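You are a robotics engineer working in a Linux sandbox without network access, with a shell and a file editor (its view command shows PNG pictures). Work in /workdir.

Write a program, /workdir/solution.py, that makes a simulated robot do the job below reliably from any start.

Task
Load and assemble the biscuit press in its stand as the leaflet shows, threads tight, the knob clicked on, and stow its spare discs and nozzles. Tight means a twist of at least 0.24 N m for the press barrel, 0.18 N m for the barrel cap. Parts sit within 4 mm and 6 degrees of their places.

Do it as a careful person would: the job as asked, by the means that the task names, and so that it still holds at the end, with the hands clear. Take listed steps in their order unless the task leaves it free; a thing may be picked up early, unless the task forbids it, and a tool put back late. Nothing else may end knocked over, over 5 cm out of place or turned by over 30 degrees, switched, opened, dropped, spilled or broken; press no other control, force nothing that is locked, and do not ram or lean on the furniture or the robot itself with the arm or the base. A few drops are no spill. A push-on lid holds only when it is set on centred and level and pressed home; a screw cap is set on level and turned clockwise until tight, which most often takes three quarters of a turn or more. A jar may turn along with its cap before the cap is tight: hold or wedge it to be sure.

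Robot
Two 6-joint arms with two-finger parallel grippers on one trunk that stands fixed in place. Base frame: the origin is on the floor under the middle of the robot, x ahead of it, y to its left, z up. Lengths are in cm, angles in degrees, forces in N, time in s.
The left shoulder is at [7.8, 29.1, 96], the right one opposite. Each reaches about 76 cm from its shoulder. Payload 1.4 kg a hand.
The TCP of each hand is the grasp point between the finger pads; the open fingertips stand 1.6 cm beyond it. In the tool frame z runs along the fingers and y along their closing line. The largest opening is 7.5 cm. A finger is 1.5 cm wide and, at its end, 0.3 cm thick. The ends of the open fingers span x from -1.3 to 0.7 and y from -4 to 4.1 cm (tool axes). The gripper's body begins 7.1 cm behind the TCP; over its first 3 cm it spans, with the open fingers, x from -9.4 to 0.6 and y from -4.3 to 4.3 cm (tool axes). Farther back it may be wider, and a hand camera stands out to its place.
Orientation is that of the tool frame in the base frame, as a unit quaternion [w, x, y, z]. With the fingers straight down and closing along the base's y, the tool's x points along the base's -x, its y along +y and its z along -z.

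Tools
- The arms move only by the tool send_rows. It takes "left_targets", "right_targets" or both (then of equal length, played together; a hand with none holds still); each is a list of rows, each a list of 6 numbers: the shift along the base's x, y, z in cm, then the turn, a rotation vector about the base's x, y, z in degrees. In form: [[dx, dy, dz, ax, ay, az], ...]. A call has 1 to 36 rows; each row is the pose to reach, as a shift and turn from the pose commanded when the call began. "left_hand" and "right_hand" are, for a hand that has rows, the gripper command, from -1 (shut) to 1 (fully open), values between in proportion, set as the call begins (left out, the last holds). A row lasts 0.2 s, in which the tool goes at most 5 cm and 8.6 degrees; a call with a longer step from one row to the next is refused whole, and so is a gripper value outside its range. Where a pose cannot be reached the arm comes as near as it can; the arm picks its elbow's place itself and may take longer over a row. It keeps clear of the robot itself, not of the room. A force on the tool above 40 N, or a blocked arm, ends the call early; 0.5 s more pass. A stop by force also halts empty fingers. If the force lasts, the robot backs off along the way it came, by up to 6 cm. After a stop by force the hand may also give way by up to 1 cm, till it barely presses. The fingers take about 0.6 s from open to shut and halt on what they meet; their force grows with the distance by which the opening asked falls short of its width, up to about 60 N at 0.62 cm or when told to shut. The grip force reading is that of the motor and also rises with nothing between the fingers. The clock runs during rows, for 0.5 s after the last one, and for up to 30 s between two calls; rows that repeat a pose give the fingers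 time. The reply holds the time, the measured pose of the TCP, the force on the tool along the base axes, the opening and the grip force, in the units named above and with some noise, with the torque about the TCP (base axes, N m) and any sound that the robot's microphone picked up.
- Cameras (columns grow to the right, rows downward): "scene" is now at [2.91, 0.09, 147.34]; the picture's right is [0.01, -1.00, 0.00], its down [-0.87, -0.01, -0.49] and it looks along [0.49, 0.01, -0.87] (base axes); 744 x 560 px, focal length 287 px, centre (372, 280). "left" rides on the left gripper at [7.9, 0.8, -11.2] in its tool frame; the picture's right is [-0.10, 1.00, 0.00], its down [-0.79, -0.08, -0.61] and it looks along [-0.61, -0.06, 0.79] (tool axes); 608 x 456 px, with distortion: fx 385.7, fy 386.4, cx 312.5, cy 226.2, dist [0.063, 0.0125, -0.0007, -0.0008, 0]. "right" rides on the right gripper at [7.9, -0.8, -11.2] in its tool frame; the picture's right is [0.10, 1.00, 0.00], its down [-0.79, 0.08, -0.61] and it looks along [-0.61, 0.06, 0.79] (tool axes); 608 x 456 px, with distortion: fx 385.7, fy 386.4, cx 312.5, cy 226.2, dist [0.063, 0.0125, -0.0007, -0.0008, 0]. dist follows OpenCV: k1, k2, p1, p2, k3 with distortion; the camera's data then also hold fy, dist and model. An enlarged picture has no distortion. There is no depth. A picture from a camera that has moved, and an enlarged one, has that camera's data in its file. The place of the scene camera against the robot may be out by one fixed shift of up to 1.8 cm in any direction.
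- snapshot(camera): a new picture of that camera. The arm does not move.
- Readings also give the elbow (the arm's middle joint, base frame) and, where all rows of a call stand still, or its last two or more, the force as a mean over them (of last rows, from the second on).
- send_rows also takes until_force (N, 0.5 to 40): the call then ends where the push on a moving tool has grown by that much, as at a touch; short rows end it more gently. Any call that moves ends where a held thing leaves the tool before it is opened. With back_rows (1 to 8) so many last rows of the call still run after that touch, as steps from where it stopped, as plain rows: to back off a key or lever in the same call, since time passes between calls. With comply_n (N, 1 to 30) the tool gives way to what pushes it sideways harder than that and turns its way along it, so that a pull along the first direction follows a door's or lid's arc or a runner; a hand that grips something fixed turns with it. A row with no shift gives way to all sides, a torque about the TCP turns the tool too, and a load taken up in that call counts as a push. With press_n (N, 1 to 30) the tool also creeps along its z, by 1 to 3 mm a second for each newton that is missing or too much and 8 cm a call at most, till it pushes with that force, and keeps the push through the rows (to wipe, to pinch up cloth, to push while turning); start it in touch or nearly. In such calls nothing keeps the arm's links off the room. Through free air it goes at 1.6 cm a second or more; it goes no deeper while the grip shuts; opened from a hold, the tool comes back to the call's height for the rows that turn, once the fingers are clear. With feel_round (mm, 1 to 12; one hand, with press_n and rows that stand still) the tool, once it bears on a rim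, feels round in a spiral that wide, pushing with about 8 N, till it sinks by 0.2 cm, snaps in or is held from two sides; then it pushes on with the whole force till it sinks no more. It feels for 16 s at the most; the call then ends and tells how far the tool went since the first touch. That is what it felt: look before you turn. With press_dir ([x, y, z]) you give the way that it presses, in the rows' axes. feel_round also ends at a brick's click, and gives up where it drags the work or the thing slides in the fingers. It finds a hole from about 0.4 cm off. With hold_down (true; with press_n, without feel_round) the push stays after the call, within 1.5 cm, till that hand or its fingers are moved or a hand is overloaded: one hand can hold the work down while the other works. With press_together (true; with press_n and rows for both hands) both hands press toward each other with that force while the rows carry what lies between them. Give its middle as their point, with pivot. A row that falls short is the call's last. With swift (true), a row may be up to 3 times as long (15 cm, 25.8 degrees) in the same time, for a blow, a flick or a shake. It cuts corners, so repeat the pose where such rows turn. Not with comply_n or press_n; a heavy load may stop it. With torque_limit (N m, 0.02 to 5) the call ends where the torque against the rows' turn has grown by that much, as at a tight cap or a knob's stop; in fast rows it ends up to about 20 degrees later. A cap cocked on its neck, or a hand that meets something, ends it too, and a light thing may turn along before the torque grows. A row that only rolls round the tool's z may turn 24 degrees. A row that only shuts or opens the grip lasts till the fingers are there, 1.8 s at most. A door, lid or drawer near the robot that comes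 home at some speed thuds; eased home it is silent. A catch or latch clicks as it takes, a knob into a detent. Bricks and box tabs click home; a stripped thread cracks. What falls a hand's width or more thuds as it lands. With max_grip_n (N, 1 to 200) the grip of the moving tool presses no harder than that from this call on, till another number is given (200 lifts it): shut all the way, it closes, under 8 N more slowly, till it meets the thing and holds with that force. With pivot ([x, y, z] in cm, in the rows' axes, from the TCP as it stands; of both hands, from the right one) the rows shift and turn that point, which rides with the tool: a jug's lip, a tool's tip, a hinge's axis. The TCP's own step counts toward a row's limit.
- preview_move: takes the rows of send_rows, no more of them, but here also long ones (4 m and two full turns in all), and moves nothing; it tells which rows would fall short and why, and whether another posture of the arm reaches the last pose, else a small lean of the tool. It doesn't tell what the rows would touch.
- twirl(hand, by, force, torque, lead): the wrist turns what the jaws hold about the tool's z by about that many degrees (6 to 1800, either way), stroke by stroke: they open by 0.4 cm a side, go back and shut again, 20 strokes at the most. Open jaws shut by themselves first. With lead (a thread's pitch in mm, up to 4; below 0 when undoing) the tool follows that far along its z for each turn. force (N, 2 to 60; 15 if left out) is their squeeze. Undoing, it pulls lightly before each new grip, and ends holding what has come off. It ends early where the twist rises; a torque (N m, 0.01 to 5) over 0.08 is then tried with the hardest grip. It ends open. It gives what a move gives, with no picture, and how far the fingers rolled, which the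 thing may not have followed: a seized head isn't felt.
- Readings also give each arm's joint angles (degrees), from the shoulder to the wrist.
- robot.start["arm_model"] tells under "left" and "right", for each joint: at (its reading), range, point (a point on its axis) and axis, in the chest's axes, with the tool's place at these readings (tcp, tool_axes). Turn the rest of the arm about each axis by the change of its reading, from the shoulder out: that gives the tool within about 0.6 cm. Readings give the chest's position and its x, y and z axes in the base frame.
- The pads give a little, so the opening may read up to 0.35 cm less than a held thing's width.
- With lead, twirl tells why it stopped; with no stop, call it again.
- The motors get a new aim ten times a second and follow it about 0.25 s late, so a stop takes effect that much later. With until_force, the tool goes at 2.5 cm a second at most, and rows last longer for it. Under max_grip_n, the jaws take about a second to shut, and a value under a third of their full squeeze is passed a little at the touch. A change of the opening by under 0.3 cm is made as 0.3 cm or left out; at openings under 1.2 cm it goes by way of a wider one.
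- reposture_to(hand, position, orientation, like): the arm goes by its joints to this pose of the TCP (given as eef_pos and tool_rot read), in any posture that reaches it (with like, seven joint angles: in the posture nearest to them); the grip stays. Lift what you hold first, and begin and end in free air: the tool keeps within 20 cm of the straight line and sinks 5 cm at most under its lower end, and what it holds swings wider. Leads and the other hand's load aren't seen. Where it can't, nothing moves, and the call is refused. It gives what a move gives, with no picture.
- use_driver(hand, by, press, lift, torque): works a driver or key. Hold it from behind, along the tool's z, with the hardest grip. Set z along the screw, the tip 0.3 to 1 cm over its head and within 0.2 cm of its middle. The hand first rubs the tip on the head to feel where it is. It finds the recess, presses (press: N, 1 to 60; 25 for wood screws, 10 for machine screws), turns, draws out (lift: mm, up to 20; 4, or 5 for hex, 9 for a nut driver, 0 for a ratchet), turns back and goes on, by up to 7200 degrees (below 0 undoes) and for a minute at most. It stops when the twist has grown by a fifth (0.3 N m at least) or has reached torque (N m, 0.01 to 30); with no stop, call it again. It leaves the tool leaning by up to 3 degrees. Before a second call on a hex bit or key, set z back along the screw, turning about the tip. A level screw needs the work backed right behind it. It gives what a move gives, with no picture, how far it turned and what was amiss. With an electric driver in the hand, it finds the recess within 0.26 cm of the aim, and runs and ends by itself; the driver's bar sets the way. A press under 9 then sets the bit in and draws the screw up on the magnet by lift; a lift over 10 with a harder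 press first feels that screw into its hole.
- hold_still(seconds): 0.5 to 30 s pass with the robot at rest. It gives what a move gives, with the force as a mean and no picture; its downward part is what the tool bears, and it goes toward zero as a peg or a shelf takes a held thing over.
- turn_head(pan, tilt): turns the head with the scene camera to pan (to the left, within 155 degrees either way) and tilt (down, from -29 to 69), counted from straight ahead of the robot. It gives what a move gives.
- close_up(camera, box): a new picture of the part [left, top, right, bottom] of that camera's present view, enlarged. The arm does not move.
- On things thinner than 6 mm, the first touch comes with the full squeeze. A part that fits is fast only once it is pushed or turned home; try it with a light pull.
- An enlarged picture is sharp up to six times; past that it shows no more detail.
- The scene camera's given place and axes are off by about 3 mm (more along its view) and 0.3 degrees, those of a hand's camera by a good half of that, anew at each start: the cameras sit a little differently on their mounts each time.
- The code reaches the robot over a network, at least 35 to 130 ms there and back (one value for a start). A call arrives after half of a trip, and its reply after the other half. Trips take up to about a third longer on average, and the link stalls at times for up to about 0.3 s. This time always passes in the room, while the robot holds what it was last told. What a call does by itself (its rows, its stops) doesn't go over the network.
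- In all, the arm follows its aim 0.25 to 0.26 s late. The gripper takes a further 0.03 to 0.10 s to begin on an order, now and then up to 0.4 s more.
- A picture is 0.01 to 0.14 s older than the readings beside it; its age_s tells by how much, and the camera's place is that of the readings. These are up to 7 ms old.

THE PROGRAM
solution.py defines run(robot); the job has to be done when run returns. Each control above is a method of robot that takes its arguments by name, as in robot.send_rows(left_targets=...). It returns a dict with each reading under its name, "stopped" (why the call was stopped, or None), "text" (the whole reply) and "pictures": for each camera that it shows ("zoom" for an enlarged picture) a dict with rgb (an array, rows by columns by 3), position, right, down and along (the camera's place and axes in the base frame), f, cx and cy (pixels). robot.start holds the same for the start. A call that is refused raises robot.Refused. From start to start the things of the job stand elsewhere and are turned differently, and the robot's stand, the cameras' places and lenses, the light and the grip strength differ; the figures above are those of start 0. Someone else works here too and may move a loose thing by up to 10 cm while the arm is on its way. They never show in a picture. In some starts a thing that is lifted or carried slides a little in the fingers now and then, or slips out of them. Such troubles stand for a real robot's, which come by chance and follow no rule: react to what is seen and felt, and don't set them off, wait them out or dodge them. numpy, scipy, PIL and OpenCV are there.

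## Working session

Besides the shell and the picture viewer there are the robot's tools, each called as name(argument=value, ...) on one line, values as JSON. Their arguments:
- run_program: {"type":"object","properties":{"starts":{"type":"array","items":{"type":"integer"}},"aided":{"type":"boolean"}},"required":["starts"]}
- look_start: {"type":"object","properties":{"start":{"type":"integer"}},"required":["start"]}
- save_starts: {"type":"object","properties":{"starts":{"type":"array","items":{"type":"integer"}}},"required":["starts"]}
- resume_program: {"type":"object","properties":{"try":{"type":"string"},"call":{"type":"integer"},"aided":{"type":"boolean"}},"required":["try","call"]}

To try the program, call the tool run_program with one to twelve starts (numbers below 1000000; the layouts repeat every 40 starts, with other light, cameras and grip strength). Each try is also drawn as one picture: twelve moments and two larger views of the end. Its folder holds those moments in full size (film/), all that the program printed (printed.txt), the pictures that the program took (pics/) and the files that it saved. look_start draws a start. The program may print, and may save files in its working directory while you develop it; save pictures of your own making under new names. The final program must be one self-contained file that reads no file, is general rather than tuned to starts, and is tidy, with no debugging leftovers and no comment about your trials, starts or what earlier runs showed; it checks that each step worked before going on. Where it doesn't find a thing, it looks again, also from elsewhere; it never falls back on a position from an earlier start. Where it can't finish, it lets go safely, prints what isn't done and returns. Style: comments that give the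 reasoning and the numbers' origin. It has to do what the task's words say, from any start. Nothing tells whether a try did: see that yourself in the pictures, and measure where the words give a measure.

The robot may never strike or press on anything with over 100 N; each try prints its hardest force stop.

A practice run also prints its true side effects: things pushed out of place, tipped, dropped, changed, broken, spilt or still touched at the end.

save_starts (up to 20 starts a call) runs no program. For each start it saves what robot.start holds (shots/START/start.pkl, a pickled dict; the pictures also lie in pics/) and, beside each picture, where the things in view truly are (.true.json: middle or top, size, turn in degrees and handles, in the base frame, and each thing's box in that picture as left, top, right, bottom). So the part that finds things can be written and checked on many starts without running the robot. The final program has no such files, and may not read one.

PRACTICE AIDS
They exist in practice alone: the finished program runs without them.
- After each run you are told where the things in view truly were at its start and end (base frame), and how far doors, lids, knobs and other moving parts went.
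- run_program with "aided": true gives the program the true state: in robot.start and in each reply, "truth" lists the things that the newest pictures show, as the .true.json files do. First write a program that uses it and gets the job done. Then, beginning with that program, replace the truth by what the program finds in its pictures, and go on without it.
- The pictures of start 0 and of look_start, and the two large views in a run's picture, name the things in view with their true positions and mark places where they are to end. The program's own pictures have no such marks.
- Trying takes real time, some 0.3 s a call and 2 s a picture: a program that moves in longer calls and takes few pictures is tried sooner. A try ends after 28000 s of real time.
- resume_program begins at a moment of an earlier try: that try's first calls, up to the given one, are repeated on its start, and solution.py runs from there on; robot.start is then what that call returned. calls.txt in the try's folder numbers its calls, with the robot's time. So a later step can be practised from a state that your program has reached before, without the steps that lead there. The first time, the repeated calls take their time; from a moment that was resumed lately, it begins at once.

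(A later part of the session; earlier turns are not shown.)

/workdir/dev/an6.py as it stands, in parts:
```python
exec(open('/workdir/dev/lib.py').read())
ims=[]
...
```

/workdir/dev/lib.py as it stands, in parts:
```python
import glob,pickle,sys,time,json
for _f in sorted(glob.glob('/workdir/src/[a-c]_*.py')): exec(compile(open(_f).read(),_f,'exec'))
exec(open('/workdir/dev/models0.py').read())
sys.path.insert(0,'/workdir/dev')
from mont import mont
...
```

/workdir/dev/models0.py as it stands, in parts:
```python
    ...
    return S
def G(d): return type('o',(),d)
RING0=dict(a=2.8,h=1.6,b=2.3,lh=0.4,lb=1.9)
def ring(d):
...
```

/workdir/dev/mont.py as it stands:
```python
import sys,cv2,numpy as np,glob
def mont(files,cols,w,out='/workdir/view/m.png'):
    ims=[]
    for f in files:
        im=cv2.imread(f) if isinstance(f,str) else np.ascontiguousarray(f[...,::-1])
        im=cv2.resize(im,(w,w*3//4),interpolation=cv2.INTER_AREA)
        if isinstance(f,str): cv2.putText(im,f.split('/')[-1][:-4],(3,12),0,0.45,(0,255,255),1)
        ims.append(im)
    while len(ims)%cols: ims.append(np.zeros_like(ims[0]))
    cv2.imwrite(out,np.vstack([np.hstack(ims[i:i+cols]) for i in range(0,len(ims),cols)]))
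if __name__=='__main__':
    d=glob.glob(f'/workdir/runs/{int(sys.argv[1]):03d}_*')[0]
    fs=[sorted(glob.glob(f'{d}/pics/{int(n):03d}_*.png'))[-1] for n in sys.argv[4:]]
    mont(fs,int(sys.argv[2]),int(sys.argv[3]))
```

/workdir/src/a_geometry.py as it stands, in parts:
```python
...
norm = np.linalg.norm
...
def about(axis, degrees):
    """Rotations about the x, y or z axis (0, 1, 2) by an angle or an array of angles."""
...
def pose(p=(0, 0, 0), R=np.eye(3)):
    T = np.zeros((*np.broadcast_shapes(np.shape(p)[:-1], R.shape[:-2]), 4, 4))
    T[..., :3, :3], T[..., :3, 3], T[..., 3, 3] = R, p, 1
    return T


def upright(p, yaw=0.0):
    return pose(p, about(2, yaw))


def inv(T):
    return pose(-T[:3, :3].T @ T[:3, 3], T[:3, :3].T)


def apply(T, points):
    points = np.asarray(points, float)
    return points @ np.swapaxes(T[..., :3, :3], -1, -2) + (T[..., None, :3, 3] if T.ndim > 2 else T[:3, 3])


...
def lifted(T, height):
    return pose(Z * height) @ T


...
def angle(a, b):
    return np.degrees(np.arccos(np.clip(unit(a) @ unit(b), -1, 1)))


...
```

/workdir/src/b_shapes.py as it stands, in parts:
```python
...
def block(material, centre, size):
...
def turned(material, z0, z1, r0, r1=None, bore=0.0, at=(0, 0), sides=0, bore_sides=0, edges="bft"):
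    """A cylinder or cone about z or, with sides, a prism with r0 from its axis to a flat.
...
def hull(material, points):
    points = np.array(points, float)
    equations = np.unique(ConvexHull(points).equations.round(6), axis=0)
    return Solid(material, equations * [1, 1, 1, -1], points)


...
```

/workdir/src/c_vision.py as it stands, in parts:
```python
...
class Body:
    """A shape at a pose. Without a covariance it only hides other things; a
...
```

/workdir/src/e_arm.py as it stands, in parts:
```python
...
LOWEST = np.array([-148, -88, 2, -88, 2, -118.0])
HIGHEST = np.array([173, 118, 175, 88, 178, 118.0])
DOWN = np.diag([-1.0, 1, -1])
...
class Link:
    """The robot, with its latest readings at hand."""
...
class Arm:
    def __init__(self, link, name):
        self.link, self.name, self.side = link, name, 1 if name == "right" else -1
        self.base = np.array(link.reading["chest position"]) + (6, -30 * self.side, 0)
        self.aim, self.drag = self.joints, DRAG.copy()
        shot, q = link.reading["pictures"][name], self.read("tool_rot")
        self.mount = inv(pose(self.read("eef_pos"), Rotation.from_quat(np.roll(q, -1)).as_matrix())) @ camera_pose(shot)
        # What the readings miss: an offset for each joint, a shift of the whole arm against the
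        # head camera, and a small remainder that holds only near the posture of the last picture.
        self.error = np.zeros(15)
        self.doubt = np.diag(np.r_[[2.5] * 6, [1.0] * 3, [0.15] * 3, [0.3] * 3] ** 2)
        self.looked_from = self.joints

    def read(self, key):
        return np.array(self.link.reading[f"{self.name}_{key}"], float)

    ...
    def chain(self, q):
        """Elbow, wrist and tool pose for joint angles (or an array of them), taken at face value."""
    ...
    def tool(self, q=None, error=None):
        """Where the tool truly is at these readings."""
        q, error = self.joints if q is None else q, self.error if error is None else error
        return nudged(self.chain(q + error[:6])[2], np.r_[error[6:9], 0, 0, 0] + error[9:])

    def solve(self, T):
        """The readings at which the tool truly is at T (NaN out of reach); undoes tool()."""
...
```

View /workdir/view/m.png

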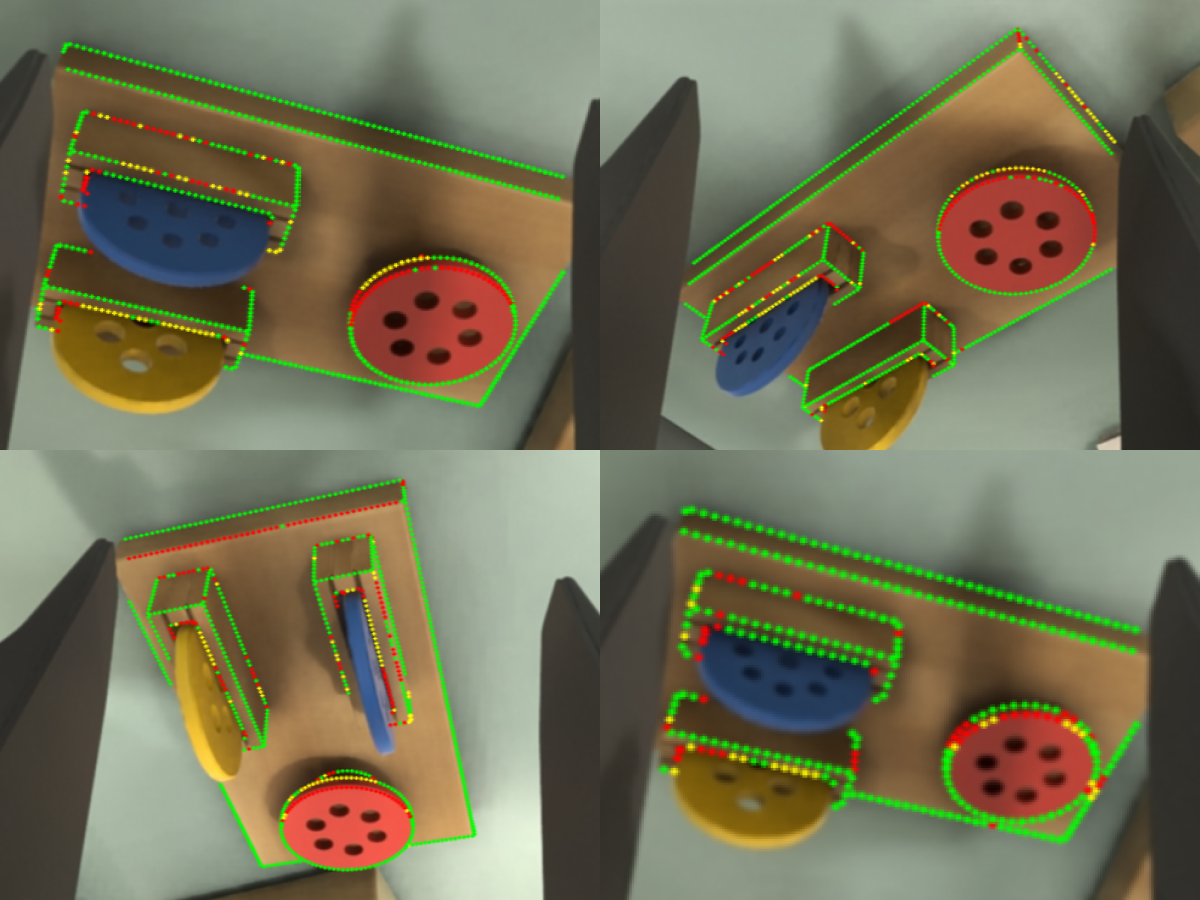

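```bash
cd /workdir; cat > src/d_parts.py <<'E'

# ---------------------------------------------------------------------------
# The things of the job. Sizes are measured from enlarged camera pictures. A
# part's z axis points up as it sits in the press; its origin is at its foot.
# ---------------------------------------------------------------------------

BOARD = 2.2     # the stand's top face, above the table
SOCKET, SLOTS, PEGS = (-5.8, 0), ((2.5, 2.4), (2.5, -2.4)), ((8.3, 2.4), (8.3, -2.4))
PEDESTAL, BLOCK_SLOTS = (-3.8, 0), ((3.5, 2.2), (3.5, -2.2))
DISC_RADIUS = 2.2


def slot_walls(x, y, floor):
    return [wall for side in (-1, 1) for wall in (
        block("wood", (x, y + side * 0.55, floor + 0.8), (5.4, 0.4, 1.6)),
        block("wood", (x + side * 2.465, y, floor + 0.8), (0.47, 0.7, 1.6)))]


def stand_solids():
    hexagon = dict(bore=2.87, at=SOCKET, sides=6, bore_sides=6)
    solids = [block("wood", (0, 0, BOARD - 0.9), (20.96, 9.5, 1.8)),
              turned("wood", BOARD, BOARD + 0.6, 3.52, edges="b", **hexagon),
              turned("grey", BOARD + 0.6, BOARD + 0.62, 3.52, edges="t", **hexagon)]
    for slot, peg in zip(SLOTS, PEGS):
        solids += slot_walls(*slot, BOARD) + [turned("wood", BOARD, BOARD + 0.8, 0.83, at=peg),
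                                              turned("wood", BOARD + 0.8, BOARD + 1.17, 0.83, 0.55, at=peg, edges="ft")]
    return solids


def block_solids():
    return [block("wood", (0, 0, 0.6), (14, 8, 1.2)), turned("wood", 1.2, 2.2, 1.3, at=PEDESTAL, edges=""),
            *slot_walls(*BLOCK_SLOTS[0], 1.2), *slot_walls(*BLOCK_SLOTS[1], 1.2)]


def finger_solids(opening):
    """Both fingers and the gripper's body, in the tool frame. A finger is a tapering plate."""
    solids = [block("black", (-4.3, 0, -9), (10.4, 18, 5.8))]
    solids[0].lines = []
    sections = ((1.75, -0.6, 0.25), (-1.1, -2.4, 0.65), (-6.2, -6.5, 2.4))      # z, back edge, thickness
    for side in (-1, 1):
        for pair in (sections[:2], sections[1:]):
            points = [(x, side * (opening / 2 + y), z) for z, back, thick in pair
                      for x, y in ((0.72, 0), (0.72, thick), (back, 0), (back, 0.6 * thick))]
            solids.append(hull("black", points))
    return solids


class Part(Body):
    """colour: the material to search for, and mark: its height on the part.
    grip: height on the axis that the pads close on; reach: how far the fingertips go past that point.
    width: the opening there; squeeze: the grip force in N.
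    period: the turn about z after which the part looks the same (0 if it is round)."""

    def __init__(self, name, solids, colour, mark, grip=0.0, reach=0.0, width=0.0, squeeze=25, period=0, two_sided=False):
        super().__init__(solids, None)
        self.name, self.colour, self.mark, self.period, self.two_sided = name, colour, mark, period, two_sided
        self.grip, self.reach, self.width, self.squeeze = grip, reach, width, squeeze
        corners = np.vstack([solid.corners for solid in solids])
        self.height, self.radius = corners[:, 2].max(), norm(corners[:, :2], axis=1).max()
        self.seat = None    # its pose in the stand's frame, once it is in place

    @property
    def middle(self):
        return apply(self.pose, Z * self.height / 2)

    @property
    def tilt(self):
        return angle(self.pose[:3, 2], Z)


def make_parts():
    def disc(colour):
        return Part(f"{colour} disc", [turned(colour, 0, 0.4, DISC_RADIUS - 0.02)], colour, 0.4, 0.2, 0.2, 4.4, two_sided=True)

    def nozzle(name):
        return Part(name, [turned("steel", 0, 1.29, 1.25, edges="bf"),
                           turned("steel", 1.29, 3.8, 1.25, 0.55, bore=0.44, edges="ft")], "steel", 2.0, 0.9, 0.55, 2.5)

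    parts = [
        Part("stand", stand_solids(), "wood", BOARD, period=360),
        Part("drying block", block_solids(), "wood", 1.2, period=360),
        Part("saucer", [turned("white", 0, 1.1, 2.8, 4.2, bore=2.6, edges="t")], "white", 0.8),
        Part("ring", [turned("teal", 0, 0.4, 2.8, bore=1.8, sides=6), turned("teal", 0.4, 1.6, 2.8, bore=2.3, sides=6)],
             "teal", 1.2, 1.3, 0.35, 5.6, period=60),
        Part("cap", [turned("teal", 0, 1.5, 2.7, bore=0.48)], "teal", 1.2, 0.9, 0.6, 5.4),
        Part("barrel", [turned("glass", 0, 10, 2.2, bore=2.0, edges="ft"), turned("teal", 1.3, 2.0, 2.23, bore=2.15, edges="bt")],
             "teal", 1.65, 8.6, 1.0, 4.4),
        # Soft food keeps a dent from about 7 N on.
        Part("dough", [turned("yellow", 0, 5, 1.75)], "yellow", 3.5, 4.4, 0.6, 3.5, squeeze=4, two_sided=True),
        Part("plunger", [turned("white", 0, 0.67, 1.9), turned("steel", 0.67, 9.07, 0.4),
                         turned("steel", 9.07, 9.2, 0.4, 0.28, edges="t")], "white", 0.6, 8.0, 1.2, 0.8),
        Part("knob", [turned("white", 0, 1.57, 1.0, 1.1, edges="bf"), turned("white", 1.57, 2.55, 1.8),
                      turned("white", 2.55, 2.9, 1.8, 1.55, edges="ft")], "white", 2.5, 2.1, 0.8, 3.6),
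        disc("red"), disc("blue"), disc("yellow"), nozzle("first nozzle"), nozzle("second nozzle")]
    return {part.name: part for part in parts}


def on_edge(x, y, floor):
    """A disc standing in a slot that runs along x."""
    return pose((x, y + 0.2, floor + DISC_RADIUS), about(0, 90))


def resting_poses(part):
    """The ways a round part can lie on a flat top at the origin: one for each long edge of its profile."""
    corners = np.vstack([solid.corners for solid in part.solids])
    radii = corners[:, 0] if part.period else norm(corners[:, :2], axis=1)
    profile = np.c_[np.r_[radii, -radii], np.tile(corners[:, 2], 2)].round(3)
    outline, poses = ConvexHull(profile), []
    for (a, b), (out, up, offset) in zip(outline.simplices, outline.equations):
        if out > -1e-6 and norm(profile[a] - profile[b]) > 0.9 and not (part.two_sided and up > 0.99):
            R = about(1, np.degrees(np.arctan2(out, -up)))
            poses.append(pose((-R[0, 2] * part.mark, 0, -offset), R))
    return sorted(poses, key=lambda T: -T[2, 2])
E
cat > src/f_plan.py <<'E'

# ---------------------------------------------------------------------------
# Planning: how to hold a part, and how to get there without touching anything.
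# ---------------------------------------------------------------------------

# Balls (x, y, z, radius) that cover the hand in the tool frame, with a margin on all but the fingers.
FINGER_BALLS = np.array([(0.55, 0.12, 1.5, 0.16), (-0.45, 0.12, 1.5, 0.16), (0.45, 0.2, 0.6, 0.25), (-0.9, 0.2, 0.6, 0.25),
                         (0.35, 0.3, -0.6, 0.35), (-1.7, 0.3, -0.6, 0.35), (0.1, 0.7, -2.4, 0.7), (-2.7, 0.6, -2.4, 0.7),
                         (-0.3, 1.1, -4.8, 1.1), (-2.4, 1.0, -4.8, 1.1), (-4.5, 0.9, -4.8, 1.1)])
HAND_BALLS = np.array([(x, y, -8.9, 2.6) for x in (-7.7, -4.4, -1.1) for y in (-2.8, 0, 2.8)]
                      + [(x, y, -7.4, 1.0) for x in (-9.2, 0.4) for y in (-4.2, 4.2)]
                      + [(-4.4, 0, -13, 4.5), (-4.4, 0, -18, 5.0), (8.7, 0, -12.3, 3.4), (5.2, 0, -13, 1.8), (2, 0, -13.3, 1.8)])
LEAN = 0.5      # the leaflets lean back by this much for each cm of height
TIP = np.array([0.05, 0, 1.65])     # midway between the fingertips' ends


def hand_balls(opening):
    fingers = FINGER_BALLS + (0, opening / 2, 0, 0)
    return np.vstack([fingers, fingers * (1, -1, 1, 1), HAND_BALLS])


def load_balls(part, hold):
    """Balls round the corners of a part that sits at pose hold in the tool frame."""
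    corners = np.vstack([solid.corners[::2] for solid in part.solids] + [Z * part.height / 2])
    return np.c_[apply(hold, corners), np.full(len(corners), 0.05)]


def gaps_to(body, centres, radii):
    """How far each ball is from a body; only roughly if that is more than 3 cm."""
    local = apply(inv(body.pose), centres)
    corners = np.vstack([solid.corners for solid in body.solids])
    gaps = norm(np.maximum(np.maximum(corners.min(0) - local, local - corners.max(0)), 0), axis=1) - radii
    near = np.flatnonzero(gaps < 3)
    if len(near):
        exact = np.min([(local[near] @ s.planes[:, :3].T - s.planes[:, 3]).max(1) for s in body.solids], axis=0)
        gaps[near] = np.maximum(exact - radii[near], np.where(gaps[near] > -radii[near], gaps[near], -np.inf))
    return gaps


class Room:
    """Everything a hand has to keep clear of."""
    CELL, CORNER, SHAPE = 0.5, np.array([5.0, -75.0]), (190, 320)       # a map of the table top

    def __init__(self, parts):
        self.parts, self.table = parts, None
        self.backdrop = np.full(self.SHAPE, 50.0)       # distance to the foot of the leaflets and the wall
        self.bare = np.zeros(self.SHAPE)                # distance to the nearest spot that is not bare table

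    def look_up(self, chart, xy):
        cells = ((xy - self.CORNER) / self.CELL + 0.5).astype(int)
        return chart[np.clip(cells[..., 0], 0, self.SHAPE[0] - 1), np.clip(cells[..., 1], 0, self.SHAPE[1] - 1)]

    def bodies(self, *left_out):
        return [p for p in self.parts.values() if p.pose is not None and not p.held and p not in left_out]

    def clearance(self, arm, q, balls, bodies):
        """The least gap between the arm, at each set of joint angles, and the room."""
        elbow, wrist, _ = arm.chain(q + arm.error[:6])
        links = np.stack([wrist + share * (elbow - wrist) for share in (0, 0.3, 0.6)], 1) + arm.error[6:9]
        centres = np.concatenate([apply(arm.tool(q), balls[:, :3]), links], 1).reshape(-1, 3)
        radii = np.tile(np.r_[balls[:, 3], 5.5, 5, 5], len(q))
        height = centres[:, 2] - self.table
        gaps = np.minimum(height, self.look_up(self.backdrop, centres[:, :2] - np.outer(LEAN * height, (1, 0)))) - radii
        for body in bodies:
            gaps = np.minimum(gaps, gaps_to(body, centres, radii))
        gaps = gaps.reshape(len(q), -1).min(1)
        # The robot refuses rows that come near its own mounting plate, and judges that by its readings.
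        own = apply(arm.chain(q)[2], balls[:, :3]).reshape(-1, 3)
        return np.minimum(gaps, gaps_to(arm.mounting, own, np.tile(balls[:, 3], len(q))).reshape(len(q), -1).min(1))

    def cost(self, arm, poses, balls, bodies):
        """How awkward each tool pose is: inf if out of reach or colliding, else from 0 up."""
        q = arm.solve(poses.reshape(-1, 4, 4))
        slack = np.nan_to_num(np.minimum(q - LOWEST, HIGHEST - q), nan=-1.0)
        slack[:, 2] -= 22       # near full stretch the elbow has to turn far for the smallest move
        cost, fine = np.full(len(q), np.inf), slack.min(1) > 3
        if fine.any():
            gap = self.clearance(arm, q[fine], balls, bodies)
            low = apply(poses.reshape(-1, 4, 4)[fine], HAND_BALLS[:, :3])[..., 2] - HAND_BALLS[:, 3] - self.table
            cost[fine] = (np.where(gap > 0, 0, np.inf) + (np.clip(1 - gap / 0.6, 0, 1)) ** 2
                          + np.clip(1 - low.min(1) / 4, 0, 1) * 2      # things of other jobs are up to 4 cm high
                          + (np.clip(1 - slack[fine] / (15, 15, 30, 12, 15, 15), 0, 1) ** 2).sum(1) * 2)
        return cost.reshape(poses.shape[:-2])

    def route(self, arm, goal, balls, bodies):
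        """Joint angles that lead to goal clear of the room: straight, or over one or two points higher up."""
        start, scale = arm.joints, np.array([1, 1, 0.8, 0.5, 0.4, 0.25])
        at_ends = self.clearance(arm, np.array([start, goal]), balls, bodies)

        def passable(points):
            q = np.vstack([np.linspace(a, b, int(np.abs((b - a) * scale).max() / 1.5) + 2) for a, b in zip(points, points[1:])])
            way = np.r_[0, np.cumsum(norm(np.diff(arm.chain(q)[2][:, :3, 3], axis=0), axis=1))]
            needed = np.minimum(1.5, np.minimum(at_ends[0] + 0.25 * way, at_ends[1] + 0.25 * (way[-1] - way)) - 0.2)
            return (self.clearance(arm, q, balls, bodies) > needed).all()

        if passable([start, goal]):
            return [goal]
        random = np.random.default_rng(0)
        for size in (0.5, 1, 2):
            shares = random.uniform(-0.1, 1.1, (60, 1)).clip(0, 1)
            vias = start + shares * (goal - start) + size * random.normal((0, -10, -2, 4, 0, 0), (7, 8, 10, 12, 8, 14), (60, 6))
            vias = np.vstack([vias] + [arm.solve(lifted(arm.tool(q), size * h)) for q in (start, goal) for h in (4, 7, 10)])
            vias = vias[((vias > LOWEST + (2, 2, 22, 2, 2, 2)) & (vias < HIGHEST - 2)).all(1)]
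            vias = vias[self.clearance(arm, vias, balls, bodies) > 1.5] if len(vias) else vias
            firsts = [v for v in vias if passable([start, v, v])]
            options = [[v] for v in firsts] + [[v, w] for v in firsts[-12:] for w in vias[-12:]]
            options.sort(key=lambda o: norm(np.diff([start, *o, goal], axis=0) * scale, axis=1).sum() + 10 * len(o))
            for option in options:
                if passable([start, *option, goal]):
                    return [*option, goal]
        return None


def rim_grips(part, tilts):
    """Tool poses in a part's frame that close across its axis, tilted about the closing line from
    straight down its axis. Returns them with a cost that prefers deep and upright grips."""
    grips, costs = [], []
    for share in (1, 0.6, 0.3) if part.reach > 0.5 else (1,):
        R = about(1, np.asarray(tilts, float)) @ DOWN
        grips.append(pose(Z * part.grip + R @ (Z * part.reach * share - TIP), R))
        costs.append(3 * (1 - share) + (np.asarray(tilts) / 22.0) ** 2)
    return np.concatenate(grips), np.concatenate(costs)


def face_grips():
    """Tool poses in a disc's frame that pinch it by its faces, the tips 0.3 cm short of its centre."""
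    R = np.array([about(1, -90) @ about(2, turn) for turn in (90, -90)])
    return pose(Z * 0.2 - R @ (TIP + 0.3 * Z), R), np.zeros(2)


def spins(part):
    """The turns about its own axis after which a part is the same."""
    return upright((0, 0, 0), np.arange(0, 360, part.period or 10))


def backed(tools, distance):
    return tools @ pose(-Z * distance)
E
python3 - <<'E'
s=open('/workdir/src/e_arm.py').read()
s=s.replace('''        self.aim, self.drag =''','''        self.mounting = Body([block("black", (-26, 30 * self.side, -8.5), (68, 92, 3)), turned("black", -7, 5, 5.5)], pose(self.base))
        self.aim, self.drag =''')
open('/workdir/src/e_arm.py','w').write(s)
s=open('/workdir/dev/lib.py').read()
s=s.replace("glob.glob('/workdir/src/[a-c]_*.py')","glob.glob('/workdir/src/[a-z]_*.py')").replace("exec(open('/workdir/dev/models0.py').read())\n","def G(d): return type('o',(),d)\n")
s+='''
class Fake:
    def __init__(s,n): s.start=pickle.load(open(f'/workdir/shots/{n}/start.pkl','rb'))
'''
open('/workdir/dev/lib.py','w').write(s)
E
cat > dev/an13.py <<'E'
exec(open('dev/lib.py').read())
P=pickle.load(open('runs/007_start9/prev.pkl','rb'))
link=Link(Fake(9)); a=Arm(link,'left'); room=Room({}); room.table=60
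Q=np.array([q for q,t in P]); bad=np.array(['short' in t for q,t in P])
g=room.clearance(a,Q,hand_balls(7.5),[])
for lo,hi in ((-9,-3),(-3,-2),(-2,-1),(-1,0),(0,1),(1,2),(2,3),(3,5),(5,50)):
    m=(g>=lo)&(g<hi); print(lo,hi,m.sum(),bad[m].sum())
for q,gg,(_,t) in zip(Q,g,P):
    if 'short' in t and gg>0: print(q.round(0),round(gg,1),a.chain(q)[2][:3,3].round(0),t[77:190])
print(np.abs(a.solve(a.tool(Q))-Q).max())
for p in make_parts().values():
    if p.width: print(p.name,[(round(angle(T[:3,2],Z)),T[2,3].round(2)) for T in resting_poses(p)])
E
python3 dev/an13.py
```

```text
-9 -3 19 19
-3 -2 10 10
-2 -1 25 17
-1 0 27 22
0 1 24 8
1 2 19 5
2 3 25 6
3 5 50 3
5 50 61 0
[ 19.   5. 153.  21.  78.  93.] 2.7 [22. 16. 79.] ; short by 2.3 cm and 8.0 degrees; no clear posture reaches the last pose from here; it does with the tool turned
[-48.  13. 142.  38.  74.  52.] 1.4 [23. 37. 81.] ; short by 1.8 cm and 11.0 degrees; no clear posture reaches the last pose from here; it does with the tool turne
[ 65.  11. 120.  44.  98.  60.] 1.2 [17.  3. 86.] ; short by 2.4 cm and 1.0 degrees; no clear posture reaches the last pose from here)
[ 47.   1. 131.  46.  90.  -0.] 1.7 [20. 15. 86.] ; short by 0.9 cm and 2.0 degrees; no clear posture reaches the last pose from here; it does with the tool turned
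[ 50. -14. 148.  40. 107.  71.] 0.4 [18. 16. 84.] ; short by 1.9 cm and 2.0 degrees; no clear posture reaches the last pose from here)
[-21.  -3. 155.  30.  80.  83.] 2.4 [24. 29. 81.] ; short by 1.2 cm and 9.0 degrees; no clear posture reaches the last pose from here; it does with the tool turned
[  7.  -3. 155.  28.  98. -89.] 3.5 [24. 34. 80.] ; short by 0.7 cm and 5.0 degrees; no clear posture reaches the last pose from here; it does with the tool turned
[ 39.  20. 141.  37. 108. -44.] 3.7 [23. 27. 79.] ; short by 1.4 cm and 7.0 degrees; no clear posture reaches the last pose from here; it does with the tool turned
[ 21.  11. 152.  17.  81. -87.] 4.1 [25. 24. 76.] ; short by 0.7 cm and 4.0 degrees; no clear posture reaches the last pose from here; it does with the tool turned
[-22.   9. 160.   5.  64. -76.] 1.4 [24. 33. 75.] ; short by 4.4 cm and 14.0 degrees; no clear posture reaches the last pose from here; it does with the tool turne
[ 53.  -7. 140.  34.  87. -12.] 0.2 [19. 12. 86.] ; short by 3.5 cm and 10.0 degrees; no clear posture reaches the last pose from here; it does with the tool turne
[  1. -23. 153.  50.  82. -85.] 0.3 [20. 32. 85.] ; short by 1.8 cm and 11.0 degrees; no clear posture reaches the last pose from here)
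[-11.  -4. 154.  30.  87. -78.] 0.9 [22. 37. 80.] ; short by 1.7 cm and 7.0 degrees; no clear posture reaches the last pose from here; it does with the tool turned
[-38.   3. 146.  43.  68.  62.] 2.3 [24. 32. 84.] ; short by 0.8 cm and 8.0 degrees; no clear posture reaches the last pose from here; it does with the tool turned
[ 57.  -1. 130.  43.  69. -69.] 0.0 [18.  7. 87.] ; short by 1.1 cm and 5.0 degrees; no clear posture reaches the last pose from here; it does with the tool turned
[ 42.  22. 114.  63.  81.  24.] 2.9 [19. 12. 86.] ; short by 1.5 cm and 2.0 degrees; no clear posture reaches the last pose from here; it does with the tool turned
[ -4.  -8. 142.  52.  84.  43.] 2.6 [21. 26. 86.] ; short by 0.5 cm and 2.0 degrees; no clear posture reaches the last pose from here; it does with the tool turned
[ 47.   0. 146.  30.  87. -36.] 0.2 [20. 18. 81.] ; short by 4.0 cm and 16.0 degrees; no clear posture reaches the last pose from here)
[ -59.  -29.  150.   72.   51. -110.] 0.0 [17. 35. 89.] ; short by 3.2 cm and 12.0 degrees; no clear posture reaches the last pose from here; it does with the tool turne
[ 19. -10. 141.  51.  83.  74.] 2.2 [21. 18. 87.] ; short by 0.6 cm and 2.0 degrees; no clear posture reaches the last pose from here; it does with the tool turned
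[ 44.  -3. 151.  12.  77. -32.] 1.8 [22. 13. 81.] ; short by 2.9 cm and 10.0 degrees; no clear posture reaches the last pose from here; it does with the tool turne
[  4. -29. 141.  67.  88. -56.] 0.5 [18. 32. 91.] ; short by 1.2 cm and 5.0 degrees; no clear posture reaches the last pose from here; it does with the tool turned
9.237055564881302e-14
ring [(0, np.float64(-0.0)), (90, np.float64(2.8)), (180, np.float64(1.6))]
cap [(0, np.float64(-0.0)), (90, np.float64(2.72)), (180, np.float64(1.5))]
barrel [(0, np.float64(-0.0)), (89, np.float64(2.22)), (90, np.float64(2.26)), (180, np.float64(10.0))]
dough [(0, np.float64(-0.0)), (90, np.float64(1.76))]
plunger [(0, np.float64(-0.0)), (100, np.float64(2.0))]
knob [(0, np.float64(-0.0)), (63, np.float64(0.9)), (90, np.float64(1.82)), (180, np.float64(2.9))]
red disc [(0, np.float64(-0.0))]
blue disc [(0, np.float64(-0.0))]
yellow disc [(0, np.float64(-0.0))]
first nozzle [(0, np.float64(-0.0)), (90, np.float64(1.26)), (106, np.float64(1.56)), (180, np.float64(3.8))]
second nozzle [(0, np.float64(-0.0)), (90, np.float64(1.26)), (106, np.float64(1.56)), (180, np.float64(3.8))]
```

```bash
cd /workdir; cat > dev/an13.py <<'E'
exec(open('dev/lib.py').read())
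P=pickle.load(open('runs/007_start9/prev.pkl','rb'))
link=Link(Fake(9)); a=Arm(link,'left')
Q=np.array([q for q,t in P]); bad=np.array(['short' in t for q,t in P])
T=a.chain(Q)[2]
from scipy.optimize import differential_evolution as de
def gap(x):
    xf,z0,z1,rb,zb,r1,r2,r3,rc,r0=x
    balls=np.array([(-4.4,0,-8.7,r1),(-4.4,0,-13,r2),(-4.4,0,-18,r3),(8.3,0,-12,rc),(-1.5,0,-3,r0)])
    C=apply(T,balls[:,:3])
    d=np.hypot(np.maximum(C[...,0]-xf,0),np.maximum(np.maximum(z0-C[...,2],C[...,2]-z1),0))-balls[:,3]
    d2=np.hypot(np.maximum(np.hypot(C[...,0]-6,C[...,1]-30)-rb,0),np.maximum(np.maximum(C[...,2]-zb,89-C[...,2]),0))-balls[:,3]
    return np.minimum(d,d2).min(1)
def f(x):
    g=gap(x); return np.log1p(np.exp(np.where(bad,g,-g)*2)).sum()
r=de(f,[(14,14.01),(80,89),(87,93),(3,10),(90,108),(3,12),(3,10),(3,10),(0,7),(0,7)],seed=0,maxiter=150,popsize=12,tol=1e-3)
print(r.x,r.fun); g=gap(r.x); print('false ok',np.sort(g[bad])[-8:],'false bad',np.sort(g[~bad])[:8])
E
python3 dev/an13.py
```

```text
[14.01 81.1  87.    3.78 97.03 10.66  5.68  7.88  3.57  4.92] 52.158260374595756
false ok [0.27 0.32 0.36 0.38 1.39 1.91 2.08 2.38] false bad [-3.72 -1.88 -0.79 -0.36 -0.3  -0.23 -0.1  -0.03]
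```

```bash
cd /workdir; cat > dev/an13.py <<'E'
exec(open('dev/lib.py').read())
P=pickle.load(open('runs/007_start9/prev.pkl','rb'))
link=Link(Fake(9)); a=Arm(link,'left')
Q=np.array([q for q,t in P]); bad=np.array(['short' in t for q,t in P])
T=a.chain(Q)[2]
from scipy.optimize import differential_evolution as de
def gap(x):
    z0,z1,rb,zb,x1,za,r1,x2,zc,r2,x3,zd,r3,rc=x; xf=14
    balls=np.array([(x1,0,za,r1),(x2,0,zc,r2),(x3,0,zd,r3),(8.3,0,-12,rc)])
    C=apply(T,balls[:,:3])
    d=np.hypot(np.maximum(C[...,0]-xf,0),np.maximum(np.maximum(z0-C[...,2],C[...,2]-z1),0))-balls[:,3]
    d2=np.hypot(np.maximum(np.hypot(C[...,0]-6,C[...,1]-30)-rb,0),np.maximum(np.maximum(C[...,2]-zb,89-C[...,2]),0))-balls[:,3]
    return np.minimum(d,d2).min(1)
def f(x):
    g=gap(x); return np.log1p(np.exp(np.where(bad,g,-g)*2)).sum()
for seed in (0,1):
    r=de(f,[(84,89),(86,91),(3,10),(90,108),(-8,2),(-6,2),(0,10),(-9,0),(-12,-6),(3,12),(-9,0),(-26,-12),(3,12),(0,7)],seed=seed,maxiter=200,popsize=10,tol=1e-3)
    print(r.x,r.fun); g=gap(r.x); print('false ok',np.sort(g[bad])[-8:],'false bad',np.sort(g[~bad])[:8])
E
python3 dev/an13.py
```

```text
[ 85.89  86.     5.12  93.1   -0.3   -5.14   7.7   -3.99  -9.64  10.41  -0.08 -13.26   9.5    3.93] 34.750208658776344
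false ok [-0.03  0.15  0.35  0.37  0.56  0.65  1.24  1.79] false bad [-1.91 -1.45 -0.88 -0.12  0.03  0.18  0.19  0.21]
[ 85.25  86.     4.79  93.43  -1.34  -2.72   2.18  -0.98  -6.     8.57  -4.19 -12.    11.02   4.07] 37.2651732326927
false ok [-0.15 -0.    0.21  0.23  0.61  0.84  1.25  1.76] false bad [-1.88 -1.68 -0.8  -0.51 -0.36 -0.31  0.04  0.13]
```

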